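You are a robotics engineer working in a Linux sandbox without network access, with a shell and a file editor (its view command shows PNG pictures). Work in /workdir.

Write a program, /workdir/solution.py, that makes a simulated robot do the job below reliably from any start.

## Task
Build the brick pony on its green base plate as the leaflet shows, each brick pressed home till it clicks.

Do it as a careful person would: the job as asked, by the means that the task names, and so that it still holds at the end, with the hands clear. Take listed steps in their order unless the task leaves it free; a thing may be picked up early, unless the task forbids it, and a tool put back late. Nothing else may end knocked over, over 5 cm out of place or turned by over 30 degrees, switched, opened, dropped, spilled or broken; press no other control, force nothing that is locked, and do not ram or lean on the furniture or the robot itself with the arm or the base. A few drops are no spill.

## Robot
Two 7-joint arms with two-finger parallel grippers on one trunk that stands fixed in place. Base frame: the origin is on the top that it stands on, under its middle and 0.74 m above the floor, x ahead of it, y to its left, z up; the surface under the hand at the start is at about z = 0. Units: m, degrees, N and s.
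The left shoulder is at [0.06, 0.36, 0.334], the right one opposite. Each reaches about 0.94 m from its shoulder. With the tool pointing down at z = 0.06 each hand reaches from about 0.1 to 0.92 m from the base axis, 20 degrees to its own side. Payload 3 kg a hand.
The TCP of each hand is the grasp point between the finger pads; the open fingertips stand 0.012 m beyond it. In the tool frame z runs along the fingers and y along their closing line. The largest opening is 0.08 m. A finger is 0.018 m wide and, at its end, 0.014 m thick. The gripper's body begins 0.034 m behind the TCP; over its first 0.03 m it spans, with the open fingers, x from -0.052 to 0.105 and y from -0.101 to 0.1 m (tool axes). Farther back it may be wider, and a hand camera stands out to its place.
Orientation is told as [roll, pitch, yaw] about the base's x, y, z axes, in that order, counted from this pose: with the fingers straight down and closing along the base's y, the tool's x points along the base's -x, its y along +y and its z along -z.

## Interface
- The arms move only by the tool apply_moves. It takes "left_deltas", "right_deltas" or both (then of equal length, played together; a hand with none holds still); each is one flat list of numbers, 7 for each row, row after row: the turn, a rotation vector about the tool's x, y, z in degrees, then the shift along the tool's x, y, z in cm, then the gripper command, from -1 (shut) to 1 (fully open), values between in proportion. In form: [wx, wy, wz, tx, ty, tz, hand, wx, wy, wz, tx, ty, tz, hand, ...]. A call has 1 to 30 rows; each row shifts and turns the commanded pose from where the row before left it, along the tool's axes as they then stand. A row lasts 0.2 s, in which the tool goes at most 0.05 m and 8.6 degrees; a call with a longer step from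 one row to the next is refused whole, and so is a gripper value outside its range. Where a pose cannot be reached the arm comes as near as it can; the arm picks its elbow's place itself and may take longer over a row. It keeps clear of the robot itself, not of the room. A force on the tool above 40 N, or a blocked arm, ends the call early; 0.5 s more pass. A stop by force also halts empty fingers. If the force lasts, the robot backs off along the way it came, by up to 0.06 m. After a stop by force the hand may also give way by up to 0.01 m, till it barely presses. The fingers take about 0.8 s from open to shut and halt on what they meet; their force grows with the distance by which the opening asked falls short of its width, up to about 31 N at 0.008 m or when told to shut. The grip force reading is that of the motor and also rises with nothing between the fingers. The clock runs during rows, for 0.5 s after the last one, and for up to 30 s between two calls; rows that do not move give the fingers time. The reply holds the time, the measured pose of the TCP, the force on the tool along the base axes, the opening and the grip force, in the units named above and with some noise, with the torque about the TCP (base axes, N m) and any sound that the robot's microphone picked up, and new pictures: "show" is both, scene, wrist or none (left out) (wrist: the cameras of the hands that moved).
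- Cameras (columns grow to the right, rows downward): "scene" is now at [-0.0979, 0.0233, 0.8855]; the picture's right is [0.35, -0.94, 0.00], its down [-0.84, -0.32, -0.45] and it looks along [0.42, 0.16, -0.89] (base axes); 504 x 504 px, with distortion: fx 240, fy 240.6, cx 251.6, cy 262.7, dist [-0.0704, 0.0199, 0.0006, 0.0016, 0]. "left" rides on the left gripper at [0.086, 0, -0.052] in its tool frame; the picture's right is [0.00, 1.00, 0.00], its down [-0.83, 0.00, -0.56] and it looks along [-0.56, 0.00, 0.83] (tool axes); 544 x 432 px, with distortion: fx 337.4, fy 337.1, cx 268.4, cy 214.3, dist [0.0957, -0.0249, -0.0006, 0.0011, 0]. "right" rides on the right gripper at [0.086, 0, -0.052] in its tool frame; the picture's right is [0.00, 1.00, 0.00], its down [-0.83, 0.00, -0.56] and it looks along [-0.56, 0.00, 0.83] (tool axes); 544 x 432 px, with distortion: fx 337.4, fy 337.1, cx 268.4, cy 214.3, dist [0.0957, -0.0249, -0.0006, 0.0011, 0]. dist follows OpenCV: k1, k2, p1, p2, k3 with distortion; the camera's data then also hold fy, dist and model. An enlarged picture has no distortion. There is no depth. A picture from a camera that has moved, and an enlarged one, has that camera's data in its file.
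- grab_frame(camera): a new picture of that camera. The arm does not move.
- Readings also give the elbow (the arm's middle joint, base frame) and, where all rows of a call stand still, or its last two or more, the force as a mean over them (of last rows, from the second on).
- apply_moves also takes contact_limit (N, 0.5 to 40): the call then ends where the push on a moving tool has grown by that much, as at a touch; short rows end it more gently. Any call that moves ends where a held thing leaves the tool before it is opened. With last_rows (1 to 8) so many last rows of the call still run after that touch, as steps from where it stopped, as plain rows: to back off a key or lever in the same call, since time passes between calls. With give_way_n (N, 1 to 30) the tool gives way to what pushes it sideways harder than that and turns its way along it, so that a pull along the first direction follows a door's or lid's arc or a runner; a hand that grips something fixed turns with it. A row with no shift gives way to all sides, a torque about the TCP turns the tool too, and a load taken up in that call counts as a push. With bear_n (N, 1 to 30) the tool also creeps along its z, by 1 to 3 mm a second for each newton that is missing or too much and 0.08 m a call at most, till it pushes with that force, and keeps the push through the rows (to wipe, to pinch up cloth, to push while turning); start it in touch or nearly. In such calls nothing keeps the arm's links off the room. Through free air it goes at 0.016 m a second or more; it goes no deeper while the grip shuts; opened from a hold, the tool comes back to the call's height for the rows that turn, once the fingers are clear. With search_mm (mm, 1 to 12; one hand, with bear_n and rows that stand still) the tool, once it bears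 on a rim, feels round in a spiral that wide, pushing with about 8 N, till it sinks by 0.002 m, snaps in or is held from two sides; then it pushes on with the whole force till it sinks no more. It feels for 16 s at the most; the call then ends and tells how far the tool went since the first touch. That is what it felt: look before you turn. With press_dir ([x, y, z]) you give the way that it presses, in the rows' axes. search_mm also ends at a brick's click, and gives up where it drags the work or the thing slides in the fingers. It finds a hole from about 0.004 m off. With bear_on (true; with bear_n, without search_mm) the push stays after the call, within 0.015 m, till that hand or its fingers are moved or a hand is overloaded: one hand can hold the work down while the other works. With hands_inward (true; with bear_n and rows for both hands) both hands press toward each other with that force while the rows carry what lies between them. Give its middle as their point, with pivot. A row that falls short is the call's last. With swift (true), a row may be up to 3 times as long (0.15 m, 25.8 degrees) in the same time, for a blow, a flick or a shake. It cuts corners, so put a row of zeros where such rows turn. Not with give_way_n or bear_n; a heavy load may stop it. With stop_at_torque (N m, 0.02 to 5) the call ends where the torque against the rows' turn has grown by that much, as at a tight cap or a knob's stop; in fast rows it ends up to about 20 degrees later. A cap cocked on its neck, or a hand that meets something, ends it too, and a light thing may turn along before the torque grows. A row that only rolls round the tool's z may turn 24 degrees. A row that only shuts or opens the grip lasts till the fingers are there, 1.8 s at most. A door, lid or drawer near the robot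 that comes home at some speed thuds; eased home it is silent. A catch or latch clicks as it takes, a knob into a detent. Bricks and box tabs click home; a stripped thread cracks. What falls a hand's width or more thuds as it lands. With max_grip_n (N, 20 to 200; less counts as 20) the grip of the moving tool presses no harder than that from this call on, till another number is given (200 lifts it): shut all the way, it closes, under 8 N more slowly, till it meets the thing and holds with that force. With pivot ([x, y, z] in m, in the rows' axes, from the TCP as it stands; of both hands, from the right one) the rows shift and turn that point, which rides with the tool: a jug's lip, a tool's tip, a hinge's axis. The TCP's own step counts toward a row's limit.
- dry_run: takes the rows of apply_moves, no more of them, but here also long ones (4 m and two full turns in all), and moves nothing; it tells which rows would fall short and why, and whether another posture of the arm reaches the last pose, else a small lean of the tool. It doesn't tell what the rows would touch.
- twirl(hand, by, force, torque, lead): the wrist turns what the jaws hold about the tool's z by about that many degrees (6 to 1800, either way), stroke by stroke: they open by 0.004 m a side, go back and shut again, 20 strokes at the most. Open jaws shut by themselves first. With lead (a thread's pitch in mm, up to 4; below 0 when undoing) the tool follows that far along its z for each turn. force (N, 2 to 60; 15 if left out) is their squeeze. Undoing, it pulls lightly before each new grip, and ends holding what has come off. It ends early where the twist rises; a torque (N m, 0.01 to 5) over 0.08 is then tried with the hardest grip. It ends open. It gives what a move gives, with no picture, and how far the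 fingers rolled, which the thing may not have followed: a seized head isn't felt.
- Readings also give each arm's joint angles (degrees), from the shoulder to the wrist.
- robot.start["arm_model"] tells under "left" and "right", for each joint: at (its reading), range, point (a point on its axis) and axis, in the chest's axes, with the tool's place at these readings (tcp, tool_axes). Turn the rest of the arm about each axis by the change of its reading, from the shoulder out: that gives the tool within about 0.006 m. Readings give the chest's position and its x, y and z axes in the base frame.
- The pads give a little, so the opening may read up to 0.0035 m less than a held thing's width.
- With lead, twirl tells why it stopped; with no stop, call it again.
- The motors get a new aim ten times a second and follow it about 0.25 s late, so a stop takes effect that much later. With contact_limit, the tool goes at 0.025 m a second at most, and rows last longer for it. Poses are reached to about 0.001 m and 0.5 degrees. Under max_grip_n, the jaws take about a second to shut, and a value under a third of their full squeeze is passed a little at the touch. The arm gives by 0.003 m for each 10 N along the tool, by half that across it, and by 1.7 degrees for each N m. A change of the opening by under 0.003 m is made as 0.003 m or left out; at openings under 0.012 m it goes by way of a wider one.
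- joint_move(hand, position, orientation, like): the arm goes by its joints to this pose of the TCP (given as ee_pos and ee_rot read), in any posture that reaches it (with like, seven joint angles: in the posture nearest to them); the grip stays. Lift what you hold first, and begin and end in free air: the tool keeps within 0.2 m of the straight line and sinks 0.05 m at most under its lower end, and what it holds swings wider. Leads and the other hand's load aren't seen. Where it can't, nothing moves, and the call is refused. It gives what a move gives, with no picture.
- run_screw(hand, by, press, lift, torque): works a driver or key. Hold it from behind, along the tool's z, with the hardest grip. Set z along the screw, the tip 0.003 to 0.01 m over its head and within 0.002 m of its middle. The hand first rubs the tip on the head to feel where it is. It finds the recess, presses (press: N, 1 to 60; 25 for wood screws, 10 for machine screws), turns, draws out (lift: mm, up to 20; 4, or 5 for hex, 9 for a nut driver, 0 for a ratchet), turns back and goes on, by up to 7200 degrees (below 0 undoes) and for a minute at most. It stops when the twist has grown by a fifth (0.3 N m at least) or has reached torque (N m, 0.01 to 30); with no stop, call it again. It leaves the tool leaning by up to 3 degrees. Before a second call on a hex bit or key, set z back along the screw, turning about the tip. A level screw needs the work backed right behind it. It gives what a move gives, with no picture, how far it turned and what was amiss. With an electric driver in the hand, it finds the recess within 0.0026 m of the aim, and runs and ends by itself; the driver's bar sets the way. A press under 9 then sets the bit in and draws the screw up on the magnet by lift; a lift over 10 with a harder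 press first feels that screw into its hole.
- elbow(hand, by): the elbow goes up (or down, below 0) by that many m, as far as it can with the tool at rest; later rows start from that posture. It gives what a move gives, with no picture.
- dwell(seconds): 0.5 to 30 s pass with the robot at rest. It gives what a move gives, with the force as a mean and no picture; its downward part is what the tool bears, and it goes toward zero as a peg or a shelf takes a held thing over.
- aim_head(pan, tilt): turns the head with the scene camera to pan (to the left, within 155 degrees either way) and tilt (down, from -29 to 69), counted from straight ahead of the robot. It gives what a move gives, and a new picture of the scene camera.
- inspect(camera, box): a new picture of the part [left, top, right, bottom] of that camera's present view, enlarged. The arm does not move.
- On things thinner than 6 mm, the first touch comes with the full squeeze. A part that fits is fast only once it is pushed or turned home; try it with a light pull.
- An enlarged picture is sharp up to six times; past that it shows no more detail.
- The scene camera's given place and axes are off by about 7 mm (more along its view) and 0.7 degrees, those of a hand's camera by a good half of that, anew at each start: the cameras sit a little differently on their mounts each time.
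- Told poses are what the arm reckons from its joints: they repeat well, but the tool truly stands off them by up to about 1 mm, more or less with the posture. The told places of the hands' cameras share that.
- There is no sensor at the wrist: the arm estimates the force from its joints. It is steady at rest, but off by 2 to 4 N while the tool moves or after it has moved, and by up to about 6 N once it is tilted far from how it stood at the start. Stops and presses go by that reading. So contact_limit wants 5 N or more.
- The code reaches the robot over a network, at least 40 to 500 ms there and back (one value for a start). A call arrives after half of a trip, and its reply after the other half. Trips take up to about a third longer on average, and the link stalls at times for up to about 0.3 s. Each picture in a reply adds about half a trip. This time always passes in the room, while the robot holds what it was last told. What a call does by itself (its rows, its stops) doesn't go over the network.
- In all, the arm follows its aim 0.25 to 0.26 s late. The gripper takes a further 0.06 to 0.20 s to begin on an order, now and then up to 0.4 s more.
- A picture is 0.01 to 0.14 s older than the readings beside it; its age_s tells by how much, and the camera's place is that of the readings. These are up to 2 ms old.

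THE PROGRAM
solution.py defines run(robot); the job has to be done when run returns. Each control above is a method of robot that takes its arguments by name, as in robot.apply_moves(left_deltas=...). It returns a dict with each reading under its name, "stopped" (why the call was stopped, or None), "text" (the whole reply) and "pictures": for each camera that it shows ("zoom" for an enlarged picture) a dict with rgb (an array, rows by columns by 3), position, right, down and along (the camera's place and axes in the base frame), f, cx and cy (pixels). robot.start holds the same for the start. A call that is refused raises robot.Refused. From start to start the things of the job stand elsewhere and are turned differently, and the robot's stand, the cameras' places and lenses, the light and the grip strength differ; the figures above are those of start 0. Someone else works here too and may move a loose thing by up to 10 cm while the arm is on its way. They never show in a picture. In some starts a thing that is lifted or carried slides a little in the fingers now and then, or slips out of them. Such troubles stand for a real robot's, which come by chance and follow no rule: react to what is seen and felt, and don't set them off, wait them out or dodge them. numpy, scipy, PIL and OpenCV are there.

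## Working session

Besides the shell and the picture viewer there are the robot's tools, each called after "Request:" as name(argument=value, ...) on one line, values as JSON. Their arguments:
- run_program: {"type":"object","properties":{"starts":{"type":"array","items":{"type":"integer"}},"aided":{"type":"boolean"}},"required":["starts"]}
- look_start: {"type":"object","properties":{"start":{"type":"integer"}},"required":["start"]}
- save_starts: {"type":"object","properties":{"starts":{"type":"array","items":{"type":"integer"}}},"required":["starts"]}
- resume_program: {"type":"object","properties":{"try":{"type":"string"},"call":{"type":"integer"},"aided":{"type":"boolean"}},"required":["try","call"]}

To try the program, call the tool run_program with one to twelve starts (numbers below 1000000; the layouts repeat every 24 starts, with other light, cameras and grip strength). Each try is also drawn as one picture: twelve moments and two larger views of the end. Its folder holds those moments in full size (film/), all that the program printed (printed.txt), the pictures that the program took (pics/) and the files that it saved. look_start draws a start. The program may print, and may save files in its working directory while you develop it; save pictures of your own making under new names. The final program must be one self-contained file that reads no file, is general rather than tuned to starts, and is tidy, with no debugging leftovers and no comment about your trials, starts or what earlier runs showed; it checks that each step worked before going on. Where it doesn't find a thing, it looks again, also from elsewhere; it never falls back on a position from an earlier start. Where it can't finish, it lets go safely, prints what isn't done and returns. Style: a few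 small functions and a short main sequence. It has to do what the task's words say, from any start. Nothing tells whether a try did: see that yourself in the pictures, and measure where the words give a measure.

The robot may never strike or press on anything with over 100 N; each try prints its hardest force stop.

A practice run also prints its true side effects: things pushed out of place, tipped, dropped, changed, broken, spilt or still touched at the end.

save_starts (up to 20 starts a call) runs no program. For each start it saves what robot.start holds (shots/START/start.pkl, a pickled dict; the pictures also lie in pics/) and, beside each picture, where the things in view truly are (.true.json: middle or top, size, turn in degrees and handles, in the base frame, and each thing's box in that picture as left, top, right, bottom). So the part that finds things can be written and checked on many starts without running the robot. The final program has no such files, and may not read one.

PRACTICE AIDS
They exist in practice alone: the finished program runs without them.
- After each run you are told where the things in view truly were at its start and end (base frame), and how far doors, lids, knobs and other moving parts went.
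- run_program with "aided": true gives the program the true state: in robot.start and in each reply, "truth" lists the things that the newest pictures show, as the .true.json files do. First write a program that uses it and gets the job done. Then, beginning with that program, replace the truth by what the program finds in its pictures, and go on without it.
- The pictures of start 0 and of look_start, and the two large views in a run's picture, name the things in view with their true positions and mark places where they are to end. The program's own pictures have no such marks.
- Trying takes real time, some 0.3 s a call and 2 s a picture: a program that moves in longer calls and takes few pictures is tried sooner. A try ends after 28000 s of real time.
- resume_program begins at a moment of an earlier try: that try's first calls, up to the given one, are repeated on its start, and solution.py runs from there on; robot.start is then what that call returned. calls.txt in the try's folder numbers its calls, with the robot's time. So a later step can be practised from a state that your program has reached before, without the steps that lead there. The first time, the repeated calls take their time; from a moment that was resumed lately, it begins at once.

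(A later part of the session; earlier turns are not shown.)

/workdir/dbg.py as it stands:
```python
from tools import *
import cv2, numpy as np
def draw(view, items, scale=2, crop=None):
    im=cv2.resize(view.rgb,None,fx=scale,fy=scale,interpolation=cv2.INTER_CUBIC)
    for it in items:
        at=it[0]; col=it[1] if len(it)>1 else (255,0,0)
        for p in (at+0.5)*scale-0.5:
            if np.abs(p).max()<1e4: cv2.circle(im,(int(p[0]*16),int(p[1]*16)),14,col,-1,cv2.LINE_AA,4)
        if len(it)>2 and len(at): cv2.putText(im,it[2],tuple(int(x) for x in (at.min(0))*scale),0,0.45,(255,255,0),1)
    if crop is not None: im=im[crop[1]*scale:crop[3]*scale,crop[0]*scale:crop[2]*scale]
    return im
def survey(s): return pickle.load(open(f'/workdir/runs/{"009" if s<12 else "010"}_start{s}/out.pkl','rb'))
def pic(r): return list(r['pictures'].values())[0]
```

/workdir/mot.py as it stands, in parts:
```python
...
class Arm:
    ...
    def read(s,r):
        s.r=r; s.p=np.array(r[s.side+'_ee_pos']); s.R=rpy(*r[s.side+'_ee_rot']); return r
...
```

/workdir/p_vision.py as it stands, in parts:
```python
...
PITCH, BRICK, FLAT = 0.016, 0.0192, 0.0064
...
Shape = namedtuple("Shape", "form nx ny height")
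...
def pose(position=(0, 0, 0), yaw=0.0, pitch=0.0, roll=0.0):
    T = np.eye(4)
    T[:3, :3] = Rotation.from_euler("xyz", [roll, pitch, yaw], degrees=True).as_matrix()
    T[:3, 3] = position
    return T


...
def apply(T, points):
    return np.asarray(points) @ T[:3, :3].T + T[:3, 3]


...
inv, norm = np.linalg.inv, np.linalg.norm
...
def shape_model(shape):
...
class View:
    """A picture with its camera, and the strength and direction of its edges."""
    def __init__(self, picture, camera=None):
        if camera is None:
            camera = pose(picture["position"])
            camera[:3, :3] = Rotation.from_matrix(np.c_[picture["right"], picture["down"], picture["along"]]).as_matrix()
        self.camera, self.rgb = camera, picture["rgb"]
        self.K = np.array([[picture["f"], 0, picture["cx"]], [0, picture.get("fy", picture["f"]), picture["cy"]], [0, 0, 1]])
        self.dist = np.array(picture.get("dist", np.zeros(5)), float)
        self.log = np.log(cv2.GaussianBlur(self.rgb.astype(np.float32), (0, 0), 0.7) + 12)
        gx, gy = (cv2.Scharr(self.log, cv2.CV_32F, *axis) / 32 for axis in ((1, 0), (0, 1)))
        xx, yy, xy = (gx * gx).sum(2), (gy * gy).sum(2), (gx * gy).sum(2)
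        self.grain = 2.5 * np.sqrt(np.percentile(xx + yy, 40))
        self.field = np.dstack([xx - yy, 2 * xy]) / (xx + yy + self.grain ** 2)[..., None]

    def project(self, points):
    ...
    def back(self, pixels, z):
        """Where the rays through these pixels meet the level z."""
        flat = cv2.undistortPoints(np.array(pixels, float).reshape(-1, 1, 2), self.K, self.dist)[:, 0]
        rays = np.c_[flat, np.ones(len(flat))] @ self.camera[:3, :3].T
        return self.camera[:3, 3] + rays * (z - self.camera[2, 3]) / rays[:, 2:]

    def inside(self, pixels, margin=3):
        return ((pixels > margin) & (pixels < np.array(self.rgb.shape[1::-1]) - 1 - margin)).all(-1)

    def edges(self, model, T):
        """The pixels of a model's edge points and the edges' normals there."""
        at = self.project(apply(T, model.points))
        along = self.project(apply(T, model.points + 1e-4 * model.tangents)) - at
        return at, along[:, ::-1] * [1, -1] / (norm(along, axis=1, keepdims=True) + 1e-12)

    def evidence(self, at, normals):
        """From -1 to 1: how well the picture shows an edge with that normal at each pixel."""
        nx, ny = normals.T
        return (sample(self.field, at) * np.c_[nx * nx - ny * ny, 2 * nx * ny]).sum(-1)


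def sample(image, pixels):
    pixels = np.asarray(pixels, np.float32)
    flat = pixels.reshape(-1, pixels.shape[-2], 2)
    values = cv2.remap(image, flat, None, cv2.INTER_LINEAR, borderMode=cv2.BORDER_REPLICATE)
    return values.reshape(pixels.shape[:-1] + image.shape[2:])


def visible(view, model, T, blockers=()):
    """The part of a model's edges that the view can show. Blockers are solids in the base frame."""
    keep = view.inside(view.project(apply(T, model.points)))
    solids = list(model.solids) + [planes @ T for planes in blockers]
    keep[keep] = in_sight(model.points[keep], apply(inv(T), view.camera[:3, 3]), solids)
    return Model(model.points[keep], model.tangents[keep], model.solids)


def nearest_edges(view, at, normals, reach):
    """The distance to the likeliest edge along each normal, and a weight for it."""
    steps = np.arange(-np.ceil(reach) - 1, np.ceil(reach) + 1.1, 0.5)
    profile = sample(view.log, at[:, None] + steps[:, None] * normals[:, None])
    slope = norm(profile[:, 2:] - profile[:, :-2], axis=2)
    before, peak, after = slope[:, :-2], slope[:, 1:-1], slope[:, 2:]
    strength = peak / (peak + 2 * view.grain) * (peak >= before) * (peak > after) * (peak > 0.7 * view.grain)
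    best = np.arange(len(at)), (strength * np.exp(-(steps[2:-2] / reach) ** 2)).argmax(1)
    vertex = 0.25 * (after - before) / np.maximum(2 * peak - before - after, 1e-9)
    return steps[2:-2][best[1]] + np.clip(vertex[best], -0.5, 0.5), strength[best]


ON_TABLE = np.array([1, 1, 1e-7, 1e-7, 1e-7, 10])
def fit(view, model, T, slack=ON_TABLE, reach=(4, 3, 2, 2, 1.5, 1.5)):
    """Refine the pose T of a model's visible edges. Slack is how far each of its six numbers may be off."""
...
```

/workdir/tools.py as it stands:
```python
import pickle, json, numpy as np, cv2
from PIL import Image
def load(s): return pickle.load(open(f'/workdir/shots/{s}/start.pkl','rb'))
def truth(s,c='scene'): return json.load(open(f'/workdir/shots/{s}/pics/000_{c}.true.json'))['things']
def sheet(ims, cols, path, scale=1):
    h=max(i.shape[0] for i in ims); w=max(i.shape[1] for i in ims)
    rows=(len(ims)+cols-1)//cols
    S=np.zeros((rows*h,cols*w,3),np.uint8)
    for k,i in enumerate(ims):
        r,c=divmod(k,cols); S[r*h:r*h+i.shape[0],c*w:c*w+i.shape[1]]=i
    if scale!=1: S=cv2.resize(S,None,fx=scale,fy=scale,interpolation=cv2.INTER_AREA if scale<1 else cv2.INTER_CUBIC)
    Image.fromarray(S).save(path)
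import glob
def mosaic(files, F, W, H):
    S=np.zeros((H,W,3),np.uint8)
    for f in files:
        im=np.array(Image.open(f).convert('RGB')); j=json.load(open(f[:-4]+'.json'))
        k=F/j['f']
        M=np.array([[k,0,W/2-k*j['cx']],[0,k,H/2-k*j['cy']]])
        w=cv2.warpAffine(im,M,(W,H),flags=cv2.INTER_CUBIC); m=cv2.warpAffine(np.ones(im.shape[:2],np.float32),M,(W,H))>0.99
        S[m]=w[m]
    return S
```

```bash
cd /workdir
cat > t3.py <<'EOF'
from p_vision import *
from dbg import *
import collections
import matplotlib
np.set_printoptions(suppress=True,linewidth=150,precision=2)
D=collections.defaultdict(list)
def rel(v):
    small=cv2.resize(v.rgb,None,fx=0.25,fy=0.25,interpolation=cv2.INTER_AREA)
    bg=cv2.resize(cv2.medianBlur(small,35),v.rgb.shape[1::-1])
    return v.log-np.log(bg.astype(np.float32)+12),bg
for s in range(24):
    o=survey(s)
    for r in o[2:]:
        v=View(pic(r)); d,bg=rel(v)
        for t in truth(s):
            if 'one-by' in t['name']: continue
            p=v.project(np.array([t['centre']])+[0,0,t['size'][2]*0.3]+np.random.uniform(-.006,.006,(30,3))*[1,1,0])
            if v.inside(p,10).all() and p[:,1].max()<320 and 'base' not in t['name']:
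                D[t['name'].split()[0]].append(np.r_[np.median(sample(d,p),0),np.median(sample(v.log,p),0)])
                D['table'].append(np.r_[0,0,0,np.log(np.median(sample(bg,p),0)+12.)])
for k,x in D.items():
    x=np.array(x); f=np.c_[x[:,0]-x[:,1],x[:,2]-x[:,1],x[:,:3].mean(1),x[:,3]-x[:,4],x[:,5]-x[:,4]]
    print(k,len(x)); print(np.percentile(f,[1,10,50,90,99],axis=0).T[:,:].round(2).tolist())
EOF
sed -i '/import matplotlib/d' t3.py; python3 t3.py
```

```text
brown 107
[[-0.12, 0.01, 0.11, 0.16, 0.2], [-0.09, -0.02, 0.05, 0.14, 0.21], [-1.01, -0.96, -0.85, -0.57, -0.02], [-0.14, 0.0, 0.15, 0.27, 0.36], [-0.34, -0.22, -0.12, 0.0, 0.06]]
table 741
[[0.0, 0.0, 0.0, 0.0, 0.0], [0.0, 0.0, 0.0, 0.0, 0.0], [0.0, 0.0, 0.0, 0.0, 0.0], [-0.05, -0.02, 0.03, 0.09, 0.19], [-0.3, -0.21, -0.16, -0.11, -0.07]]
pink 93
[[0.15, 0.21, 0.27, 0.3, 0.32], [0.3, 0.36, 0.4, 0.45, 0.48], [-0.34, -0.08, 0.02, 0.19, 0.37], [0.19, 0.23, 0.31, 0.4, 0.45], [0.15, 0.2, 0.26, 0.29, 0.32]]
white 346
[[-0.19, -0.17, -0.15, -0.13, -0.1], [0.13, 0.16, 0.2, 0.22, 0.23], [-0.07, 0.08, 0.18, 0.26, 0.4], [-0.2, -0.17, -0.12, -0.08, 0.01], [-0.07, 0.0, 0.04, 0.07, 0.1]]
blue 62
[[-0.73, -0.68, -0.54, -0.33, -0.17], [0.29, 0.58, 0.82, 0.9, 0.91], [-0.89, -0.8, -0.71, -0.44, 0.02], [-0.69, -0.66, -0.51, -0.31, -0.16], [0.16, 0.47, 0.65, 0.73, 0.76]]
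orange 41
[[0.22, 0.34, 0.49, 0.52, 0.53], [-0.74, -0.57, -0.45, -0.12, 0.0], [-0.63, -0.58, -0.5, -0.24, -0.04], [0.23, 0.38, 0.54, 0.59, 0.68], [-0.97, -0.74, -0.62, -0.26, -0.13]]
red 43
[[-0.01, 0.61, 0.82, 1.0, 1.08], [0.08, 0.16, 0.19, 0.24, 0.26], [-1.36, -0.88, -0.78, -0.52, 0.27], [-0.02, 0.63, 0.84, 1.02, 1.22], [-0.09, 0.0, 0.04, 0.08, 0.11]]
yellow 49
[[-0.05, 0.04, 0.14, 0.15, 0.15], [-1.51, -1.28, -0.91, -0.11, 0.07], [-0.53, -0.49, -0.36, 0.09, 0.28], [-0.03, 0.06, 0.18, 0.21, 0.3], [-1.77, -1.43, -1.05, -0.22, -0.05]]
```

```bash
cd /workdir; python3 - <<'EOF'
s=open('p_vision.py').read()
s=s.replace('''        self.log = np.log(cv2.GaussianBlur(self.rgb.astype(np.float32), (0, 0), 0.7) + 12)
        gx, gy = (cv2.Scharr(self.log, cv2.CV_32F, *axis) / 32 for axis in ((1, 0), (0, 1)))
''','''        self.smooth = cv2.GaussianBlur(self.rgb.astype(np.float32), (0, 0), 0.7) + 12
        gx, gy = (cv2.Scharr(np.log(self.smooth), cv2.CV_32F, *axis) / 32 for axis in ((1, 0), (0, 1)))
''')
s=s.replace('''    profile = sample(view.log, at[:, None] + steps[:, None] * normals[:, None])
''','''    profile = sample(view.smooth, at[:, None] + steps[:, None] * normals[:, None])
    profile /= profile.mean(1, keepdims=True)
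''')
s=s.replace('''    def evidence(self, at, normals):
        """From -1 to 1: how well the picture shows an edge with that normal at each pixel."""
        nx, ny = normals.T
        return (sample(self.field, at) * np.c_[nx * nx - ny * ny, 2 * nx * ny]).sum(-1)
''','''    def scale(self, point):
        """Pixels for each metre at that point."""
        return self.K[0, 0] / norm(point - self.camera[:3, 3])


def evidence(field, at, normals):
    """From -1 to 1: how well the picture shows an edge with that normal at each pixel."""
    nx, ny = normals.T
    return (sample(field, at) * np.c_[nx * nx - ny * ny, 2 * nx * ny]).sum(-1) if len(nx) else np.zeros(at.shape[:-1])
''')
s+='''

def support(view, model, T):
    """The evidence for each of a model's visible edge points."""
    return evidence(view.field, *view.edges(model, T))


def search(view, model, T, radius, turns=(0,), blockers=(), step=0.001):
    """The best pose among level shifts and turns of T."""
    line = np.arange(-round(radius / step), round(radius / step) + 1) * step
    grid = np.array([shift for shift in itertools.product(line, line) if norm(shift) <= radius + 1e-9])
    field = cv2.GaussianBlur(view.field, (0, 0), max(0.5, 0.5 * step * view.scale(T[:3, 3])))
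    best = (-np.inf, T)
    for turn in turns:
        turned = T @ pose(yaw=turn)
        seen = visible(view, model, turned, blockers)
        at, normals = view.edges(seen, turned)
        points = apply(turned, seen.points)
        drift = np.stack([view.project(points + shift) - at for shift in 1e-3 * np.eye(3)[:2]]) / 1e-3
        scores = (evidence(field, at + np.tensordot(grid, drift, 1), normals) - 0.15).sum(1)
        if scores.max() > best[0]:
            best = (scores.max(), pose(np.r_[grid[scores.argmax()], 0]) @ turned)
    return best[1]


def settle(view, model, T, slack=ON_TABLE, blockers=()):
    """Fit a pose that is right within about a millimetre; gives it with the evidence for its edges."""
    wide = max(2.0, 0.0012 * view.scale(T[:3, 3]))
    seen = visible(view, model, T, blockers)
    T = fit(view, seen, T, slack, np.geomspace(wide, max(1.3, 0.4 * wide), 6))
    return T, support(view, seen, T)
'''
open('p_vision.py','w').write(s)
EOF
cat > p_find.py <<'EOF'


# ---------------------------------------------------------------- finding the pieces

SHAPES = {"2x2": Shape("box", 2, 2, BRICK), "2x3": Shape("box", 3, 2, BRICK), "2x6": Shape("box", 6, 2, BRICK),
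          "1x2": Shape("box", 1, 2, BRICK), "slope": Shape("slope", 2, 2, BRICK), "plate": Shape("box", 2, 2, FLAT),
          "tile": Shape("tile", 2, 2, FLAT), "round": Shape("round", 2, 2, BRICK), "peg": Shape("round", 1, 1, BRICK),
          "base": Shape("box", 10, 6, FLAT)}
MODELS = {name: shape_model(shape) for name, shape in SHAPES.items()}
KINDS = {"white": ("2x2", "2x3", "2x6", "1x2", "slope", "peg"), "pink": ("slope", "plate"), "blue": ("2x2",),
         "brown": ("2x2",), "red": ("round",), "orange": ("round",), "yellow": ("tile",), "green": ("base",)}
# Logarithms of red over green, blue over green and brightness, each against the wood around.
TINTS = [("wood", 0, 0, 0), ("wood", -0.02, 0.03, -0.55), ("wood", 0.1, -0.12, 0.2), ("white", -0.15, 0.2, 0.2),
         ("white", -0.15, 0.2, -0.25), ("pink", 0.27, 0.4, 0), ("blue", -0.54, 0.8, -0.7), ("brown", 0.12, 0.06, -0.85),
         ("red", 0.82, 0.19, -0.8), ("orange", 0.49, -0.45, -0.5), ("yellow", 0.14, -0.9, -0.35),
         ("green", -0.8, -0.1, -0.7), ("green", -0.45, 0.0, -0.3)]

Found = namedtuple("Found", "colour shape pose score")


def symmetry(shape):
    """The least turn, in degrees, that leaves a shape as it was."""
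    return 360 if shape.form == "slope" else 90 if shape.nx == shape.ny else 180


def tint(log):
    red, green, blue = np.moveaxis(log, -1, 0)
    return np.stack([red - green, blue - green, log.mean(-1)], -1)


def colour_map(view):
    """The name of the colour at each pixel."""
    small = cv2.resize(view.rgb, None, fx=0.25, fy=0.25, interpolation=cv2.INTER_AREA)
    red, blue, light = np.moveaxis(tint(np.log(small + 12.0)), -1, 0)
    wood = (red - blue > 0.03) & (abs(red - 0.08) < 0.22) & (blue > -0.6)
    if wood.any():
        wood &= light > np.median(light[wood]) - 0.5
        small[~wood] = np.median(small[wood], 0)
    around = cv2.resize(cv2.medianBlur(small, 35), view.rgb.shape[1::-1])
    seen = tint(np.log(cv2.blur(view.smooth, (3, 3)) / (around + np.float32(12))))
    far = [(((seen - np.float32(known[1:])) * np.float32([1, 1, 0.3])) ** 2).sum(-1) for known in TINTS]
    return np.array([known[0] for known in TINTS])[np.argmin(far, 0)]


def outline(view, name, T):
    mask = np.zeros(view.rgb.shape[:2], np.uint8)
    hull = cv2.convexHull(view.project(apply(T, MODELS[name].points)).round().astype(np.int32))
    return cv2.fillConvexPoly(mask, hull, 1) > 0


def identify(view, colour, blob, blockers=()):
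    """The piece of that colour that best explains a blob of pixels, or None."""
    pixels, best = np.argwhere(blob)[:, ::-1], None
    for name in KINDS[colour]:
        shape, model = SHAPES[name], MODELS[name]
        spread = view.back(pixels[::7], 0.6 * shape.height)
        T = pose(np.r_[spread.mean(0)[:2], 0])
        if not 0.25 < len(pixels) / max(1, outline(view, name, T).sum()) < 2.8:
            continue
        turns = np.arange(0, 1 if name == "peg" else symmetry(shape), 18 / max(shape.nx, shape.ny))
        T = search(view, model, T, 0.018 if name == "base" else 0.009, turns, blockers, 0.0015)
        T, votes = settle(view, model, settle(view, model, T, ON_TABLE, blockers)[0], ON_TABLE, blockers)
        shown = outline(view, name, T)
        whole = view.inside(view.project(apply(T, model.points))).mean()
        if whole < 0.85 or len(votes) < 25 or votes.mean() < 0.5 or blob[shown].mean() < 0.4:
            continue
        score = (votes - 0.4).sum() * (blob & shown).sum() / (blob | shown).sum()
        if best is None or score > best.score:
            best = Found(colour, name, T, score)
    return best


def detect(view, wanted=KINDS, near=None, blockers=()):
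    """The pieces of the wanted colours that lie on the table in this view; near is a place and a radius."""
    colours, found = colour_map(view), []
    for colour in wanted:
        mask = cv2.morphologyEx((colours == colour).astype(np.uint8), cv2.MORPH_CLOSE, np.ones((3, 3)))
        count, labels, stats, centres = cv2.connectedComponentsWithStats(cv2.morphologyEx(mask, cv2.MORPH_OPEN, np.ones((4, 4))))
        for i in range(1, count):
            place = view.back(centres[i], 0.01)[0]
            if stats[i, cv2.CC_STAT_AREA] > 50 and (near is None or norm(place[:2] - near[0][:2]) < near[1]):
                found.append(identify(view, colour, labels == i, blockers))
    return [piece for piece in found if piece]
EOF
cat > t4.py <<'EOF'
import sys,time
exec(open('p_vision.py').read()+open('p_find.py').read())
from dbg import *
from multiprocessing import Pool
def job(s):
    cv2.setNumThreads(1)
    o=survey(s); out=[]
    for k,r in enumerate(o[2:]):
        v=View(pic(r))
        for f in detect(v):
            m=visible(v,MODELS[f.shape],f.pose); out.append((k,f.colour,f.shape,f.pose,f.score,support(v,m,f.pose).mean()))
    return out
t=time.time()
with Pool(2) as p: R=p.map(job,range(24))
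pickle.dump(R,open('det.pkl','wb')); print(time.time()-t)
EOF
cat > t5.py <<'EOF'
from dbg import *
import collections
R=pickle.load(open('det.pkl','rb'))
NEED=collections.Counter({('white','2x2'):4,('white','2x3'):2,('white','2x6'):1,('white','1x2'):1,('white','slope'):1,('white','peg'):2,('pink','slope'):2,('pink','plate'):1,('blue','2x2'):1,('brown','2x2'):2,('red','round'):1,('orange','round'):1,('yellow','tile'):1,('green','base'):1})
L=[]
for s,out in enumerate(R):
    cl=[]
    for d in sorted(out,key=lambda d:-d[4]):
        for c in cl:
            if np.linalg.norm(c[0][3][:2,3]-d[3][:2,3])<0.025: c.append(d); break
        else: cl.append([d])
    got=collections.Counter((c[0][1],c[0][2]) for c in cl); L.append([c[0][1:4] for c in cl])
    f=lambda d:f'{d[0]}:{d[1]} {d[2]} {d[3][0,3]:.2f},{d[3][1,3]:.2f} s{d[4]:.0f} e{d[5]:.2f}'
    ex=got-NEED
    print(s,'missing',dict(NEED-got) or '','extra',[f(c[0]) for k in ex for c in [c for c in cl if c[0][1:3]==k][-ex[k]:]] or '','conflict',[[f(d) for d in c] for c in cl if len({d[1:3] for d in c})>1] or '')
pickle.dump(L,open('layouts.pkl','wb'))
EOF
export OMP_NUM_THREADS=1 OPENBLAS_NUM_THREADS=1; python3 t4.py; python3 t5.py
```

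```text
445.6785249710083
0 missing {('green', 'base'): 1} extra ['2:white 2x3 0.19,0.10 s49 e0.62'] conflict [['3:white 2x6 0.19,0.08 s106 e0.70', '4:white 2x6 0.18,0.07 s65 e0.57', '9:white 2x3 0.19,0.08 s42 e0.63'], ['2:white 2x3 0.30,0.28 s58 e0.65', '1:white 2x3 0.31,0.28 s53 e0.61', '4:white 2x3 0.30,0.27 s47 e0.65', '3:white 2x2 0.31,0.27 s26 e0.57'], ['9:pink plate 0.34,-0.05 s44 e0.66', '8:pink plate 0.34,-0.05 s41 e0.64', '3:pink plate 0.34,-0.05 s38 e0.62', '7:pink slope 0.34,-0.06 s15 e0.57']]
1 missing  extra  conflict [['1:white 2x2 0.28,0.37 s82 e0.81', '0:white 2x2 0.29,0.38 s69 e0.76', '2:white 2x2 0.28,0.38 s60 e0.74', '4:white 1x2 0.29,0.37 s8 e0.52'], ['2:brown 2x2 0.12,0.13 s73 e0.81', '4:white 2x2 0.12,0.13 s36 e0.63'], ['4:white 2x2 0.23,-0.07 s68 e0.78', '9:white 2x2 0.22,-0.07 s60 e0.71', '8:white 2x2 0.22,-0.06 s53 e0.73', '3:white 1x2 0.23,-0.06 s25 e0.69']]
2 missing {('blue', '2x2'): 1} extra ['4:white 2x2 0.06,0.14 s27 e0.62'] conflict [['9:white 2x6 0.23,-0.18 s159 e0.76', '7:white 2x6 0.24,-0.17 s129 e0.73', '8:white 2x2 0.25,-0.17 s32 e0.65'], ['1:white 2x3 0.34,0.32 s90 e0.73', '4:white 2x3 0.34,0.31 s67 e0.69', '2:white 2x3 0.34,0.32 s51 e0.64', '3:white slope 0.34,0.32 s12 e0.56'], ['8:white 2x2 0.17,0.01 s52 e0.82', '3:blue 2x2 0.18,0.00 s48 e0.70', '9:blue 2x2 0.17,0.00 s44 e0.69', '4:blue 2x2 0.18,0.00 s37 e0.62'], ['4:white 2x2 0.06,0.14 s27 e0.62', '2:white slope 0.07,0.14 s12 e0.53']]
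3 missing {('red', 'round'): 1} extra  conflict [['4:white 2x6 0.23,0.06 s152 e0.72', '9:white 2x6 0.23,0.06 s135 e0.75', '3:white 2x6 0.23,0.06 s135 e0.71', '8:white 2x3 0.23,0.06 s35 e0.60'], ['1:white 2x3 0.32,0.43 s94 e0.75', '2:white 2x3 0.32,0.44 s73 e0.71', '0:white 2x2 0.32,0.43 s34 e0.62'], ['9:blue 2x2 0.27,-0.02 s65 e0.81', '4:blue 2x2 0.28,-0.02 s60 e0.77', '3:blue 2x2 0.28,-0.02 s57 e0.77', '8:white 2x2 0.27,-0.02 s53 e0.69'], ['2:white 2x2 0.22,0.34 s59 e0.71', '4:white 2x2 0.22,0.34 s26 e0.58', '1:white 1x2 0.23,0.34 s20 e0.62']]
4 missing {('white', 'slope'): 1} extra ['0:white peg 0.33,0.54 s6 e0.57', '0:white peg 0.24,0.64 s3 e0.51'] conflict [['1:white 2x2 0.36,0.31 s79 e0.80', '3:white 2x2 0.36,0.32 s58 e0.76', '2:white 2x2 0.36,0.32 s57 e0.73', '4:white 1x2 0.36,0.31 s26 e0.72'], ['4:brown 2x2 0.24,0.31 s57 e0.72', '2:white 2x2 0.24,0.31 s29 e0.64']]
5 missing  extra ['4:white peg 0.04,0.13 s6 e0.54'] conflict [['7:white 2x6 0.25,-0.36 s173 e0.80', '6:white 2x6 0.25,-0.36 s164 e0.77', '5:white 2x3 0.25,-0.38 s72 e0.73', '9:white 2x3 0.25,-0.35 s55 e0.68'], ['3:white 2x3 0.37,0.04 s78 e0.69', '8:white 2x3 0.37,0.04 s75 e0.72', '9:white 1x2 0.37,0.02 s19 e0.64']]
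6 missing  extra  conflict [['8:white 2x6 0.40,-0.19 s120 e0.65', '9:white 2x3 0.40,-0.19 s23 e0.54'], ['1:white 2x3 0.33,0.41 s89 e0.73', '2:white 2x3 0.32,0.42 s60 e0.64', '0:white 2x2 0.32,0.41 s36 e0.66'], ['9:white 2x2 0.32,-0.27 s66 e0.74', '7:white 2x2 0.31,-0.27 s50 e0.67', '6:white 2x2 0.31,-0.26 s45 e0.73', '8:white 1x2 0.32,-0.27 s20 e0.65'], ['8:blue 2x2 0.26,-0.20 s61 e0.80', '9:blue 2x2 0.27,-0.20 s60 e0.76', '7:white 2x2 0.26,-0.19 s35 e0.61'], ['3:pink slope 0.28,-0.01 s57 e0.77', '4:pink slope 0.29,-0.01 s51 e0.73', '9:pink slope 0.29,-0.01 s43 e0.70', '8:pink slope 0.28,-0.01 s25 e0.73', '8:white 1x2 0.28,-0.02 s13 e0.61']]
7 missing  extra ['2:white peg 0.33,0.54 s10 e0.71'] conflict [['6:white 2x2 0.22,-0.60 s87 e0.84', '5:white 2x2 0.22,-0.59 s55 e0.74', '7:white slope 0.23,-0.60 s32 e0.64'], ['8:white 2x2 0.38,0.07 s58 e0.77', '2:white 2x2 0.38,0.09 s56 e0.79', '3:white slope 0.38,0.09 s43 e0.67'], ['2:white 1x2 0.28,0.09 s38 e0.79', '4:white 1x2 0.28,0.09 s35 e0.73', '8:white 1x2 0.28,0.07 s27 e0.75', '3:white 1x2 0.28,0.09 s23 e0.70', '9:white peg 0.28,0.07 s4 e0.55']]
8 missing  extra  conflict [['9:white 2x6 0.27,-0.09 s154 e0.76', '8:white 2x6 0.27,-0.09 s143 e0.75', '3:white 2x3 0.28,-0.08 s48 e0.62', '7:white 2x3 0.27,-0.10 s29 e0.57']]
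9 missing  extra ['5:white 2x2 0.32,-0.47 s30 e0.61', '2:white peg 0.33,0.54 s12 e0.76'] conflict [['4:white 2x3 0.33,0.04 s85 e0.78', '3:white 2x3 0.33,0.04 s70 e0.68', '8:white 2x3 0.33,0.04 s59 e0.66', '9:white 2x2 0.33,0.03 s29 e0.61'], ['9:white 2x2 0.29,-0.26 s61 e0.71', '7:white 2x2 0.29,-0.26 s39 e0.61', '6:white 2x2 0.29,-0.25 s37 e0.69', '8:white 1x2 0.29,-0.26 s26 e0.66'], ['2:brown 2x2 0.26,0.11 s58 e0.73', '4:brown 2x2 0.26,0.11 s57 e0.74', '3:white peg 0.27,0.11 s4 e0.62']]
10 missing  extra  conflict 
11 missing  extra  conflict [['2:white 2x2 0.21,0.35 s59 e0.72', '1:white slope 0.21,0.35 s38 e0.66', '4:white 1x2 0.21,0.34 s8 e0.53']]
12 missing  extra  conflict [['1:white 2x3 0.36,0.58 s84 e0.72', '2:white 2x2 0.35,0.57 s22 e0.58'], ['1:white 2x2 0.35,0.48 s71 e0.76', '2:white 2x2 0.35,0.48 s44 e0.66', '0:white peg 0.34,0.48 s3 e0.50'], ['2:blue 2x2 0.28,0.20 s50 e0.73', '4:blue 2x2 0.27,0.20 s36 e0.66', '3:white 2x2 0.28,0.20 s28 e0.71']]
13 missing  extra ['0:white peg 0.34,0.64 s4 e0.52'] conflict [['2:white 2x2 0.20,0.10 s72 e0.76', '4:white 2x2 0.21,0.12 s64 e0.74', '3:white slope 0.20,0.12 s17 e0.57'], ['2:pink slope 0.34,0.18 s66 e0.82', '3:pink slope 0.33,0.20 s47 e0.69', '4:pink slope 0.34,0.20 s33 e0.79', '4:white slope 0.34,0.20 s27 e0.79']]
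14 missing  extra ['0:white peg 0.33,0.64 s6 e0.64'] conflict [['7:white 2x2 0.31,-0.30 s65 e0.78', '9:white 2x2 0.30,-0.30 s55 e0.73', '6:white 2x2 0.31,-0.31 s48 e0.75', '8:white peg 0.32,-0.29 s4 e0.58'], ['4:white 2x3 0.21,0.09 s65 e0.67', '3:white 2x3 0.21,0.09 s63 e0.69', '2:white 2x2 0.20,0.09 s17 e0.55', '9:white slope 0.21,0.08 s10 e0.51']]
15 missing  extra ['8:white slope 0.35,-0.32 s29 e0.69'] conflict [['6:white 2x6 0.35,-0.35 s129 e0.72', '7:white 2x6 0.35,-0.35 s120 e0.71', '9:white 2x2 0.35,-0.33 s10 e0.50'], ['4:white 2x3 0.27,0.13 s96 e0.79', '2:white 2x3 0.27,0.13 s86 e0.79', '3:white 2x3 0.27,0.13 s70 e0.71', '8:white 1x2 0.28,0.11 s19 e0.69']]
16 missing  extra ['9:white peg 0.09,-0.04 s8 e0.60'] conflict [['4:brown 2x2 0.21,0.22 s49 e0.71', '2:white 1x2 0.21,0.24 s8 e0.53']]
17 missing  extra ['0:white peg 0.33,0.54 s6 e0.55'] conflict [['6:white 2x6 0.16,-0.60 s196 e0.83', '5:white 2x6 0.16,-0.59 s191 e0.82', '7:white 2x3 0.16,-0.59 s64 e0.76'], ['3:white 2x3 0.30,0.06 s83 e0.73', '8:white 2x3 0.30,0.06 s81 e0.78', '4:white 2x3 0.30,0.07 s80 e0.74', '2:white slope 0.30,0.07 s34 e0.65', '9:white slope 0.30,0.05 s19 e0.56'], ['1:white 2x2 0.32,0.38 s81 e0.80', '2:white 2x2 0.32,0.39 s70 e0.77', '4:white slope 0.31,0.39 s34 e0.65', '0:white slope 0.32,0.38 s33 e0.64'], ['4:white 2x2 0.16,-0.07 s69 e0.80', '9:white 2x2 0.16,-0.07 s63 e0.75', '8:white slope 0.16,-0.07 s25 e0.71'], ['9:brown 2x2 0.22,0.07 s58 e0.74', '4:brown 2x2 0.22,0.07 s51 e0.72', '3:white 1x2 0.21,0.06 s6 e0.51']]
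18 missing  extra ['2:white peg 0.34,0.53 s11 e0.73'] conflict [['9:blue 2x2 0.24,-0.25 s56 e0.77', '7:white 2x2 0.24,-0.25 s52 e0.71']]
19 missing {('yellow', 'tile'): 1} extra ['8:white 2x2 0.29,-0.22 s45 e0.72', '0:white peg 0.32,0.59 s6 e0.58'] conflict [['4:white 2x3 0.28,0.25 s89 e0.77', '2:white 2x3 0.28,0.26 s88 e0.76', '3:white slope 0.29,0.25 s28 e0.67', '1:white 1x2 0.29,0.26 s14 e0.59'], ['7:blue 2x2 0.21,-0.11 s46 e0.73', '9:blue 2x2 0.21,-0.11 s45 e0.70', '8:blue 2x2 0.21,-0.11 s36 e0.73', '8:white 1x2 0.22,-0.11 s11 e0.60'], ['2:pink slope 0.08,0.11 s45 e0.69', '4:white 1x2 0.09,0.10 s17 e0.68']]
20 missing  extra ['0:white peg 0.34,0.64 s9 e0.64'] conflict 
21 missing {('brown', '2x2'): 1} extra  conflict [['4:white 2x3 0.24,0.31 s78 e0.78', '2:white 2x3 0.24,0.31 s68 e0.69', '1:white 1x2 0.25,0.30 s12 e0.54']]
22 missing  extra  conflict [['2:white 2x2 0.32,0.17 s69 e0.75', '4:white 2x2 0.32,0.17 s53 e0.71', '3:white 2x2 0.33,0.17 s44 e0.65', '8:white 1x2 0.33,0.15 s16 e0.67'], ['8:white 2x2 0.41,-0.21 s68 e0.78', '7:white 2x2 0.40,-0.21 s67 e0.78', '9:white 1x2 0.40,-0.21 s22 e0.62']]
23 missing {('orange', 'round'): 1} extra  conflict [['8:white 2x6 0.48,-0.26 s142 e0.71', '7:white 2x3 0.47,-0.26 s31 e0.57'], ['2:white 2x3 0.27,0.24 s79 e0.70', '4:white 2x3 0.28,0.24 s65 e0.67', '3:white slope 0.28,0.23 s24 e0.63'], ['4:white 2x3 0.29,0.08 s73 e0.70', '8:white 2x3 0.30,0.07 s60 e0.69', '3:white 2x3 0.29,0.07 s59 e0.65', '2:white 2x2 0.30,0.08 s42 e0.69', '9:white 1x2 0.29,0.06 s20 e0.66'], ['7:white 2x2 0.37,-0.36 s45 e0.66', '6:white 2x2 0.37,-0.36 s41 e0.67', '8:white 1x2 0.38,-0.35 s16 e0.62']]
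```

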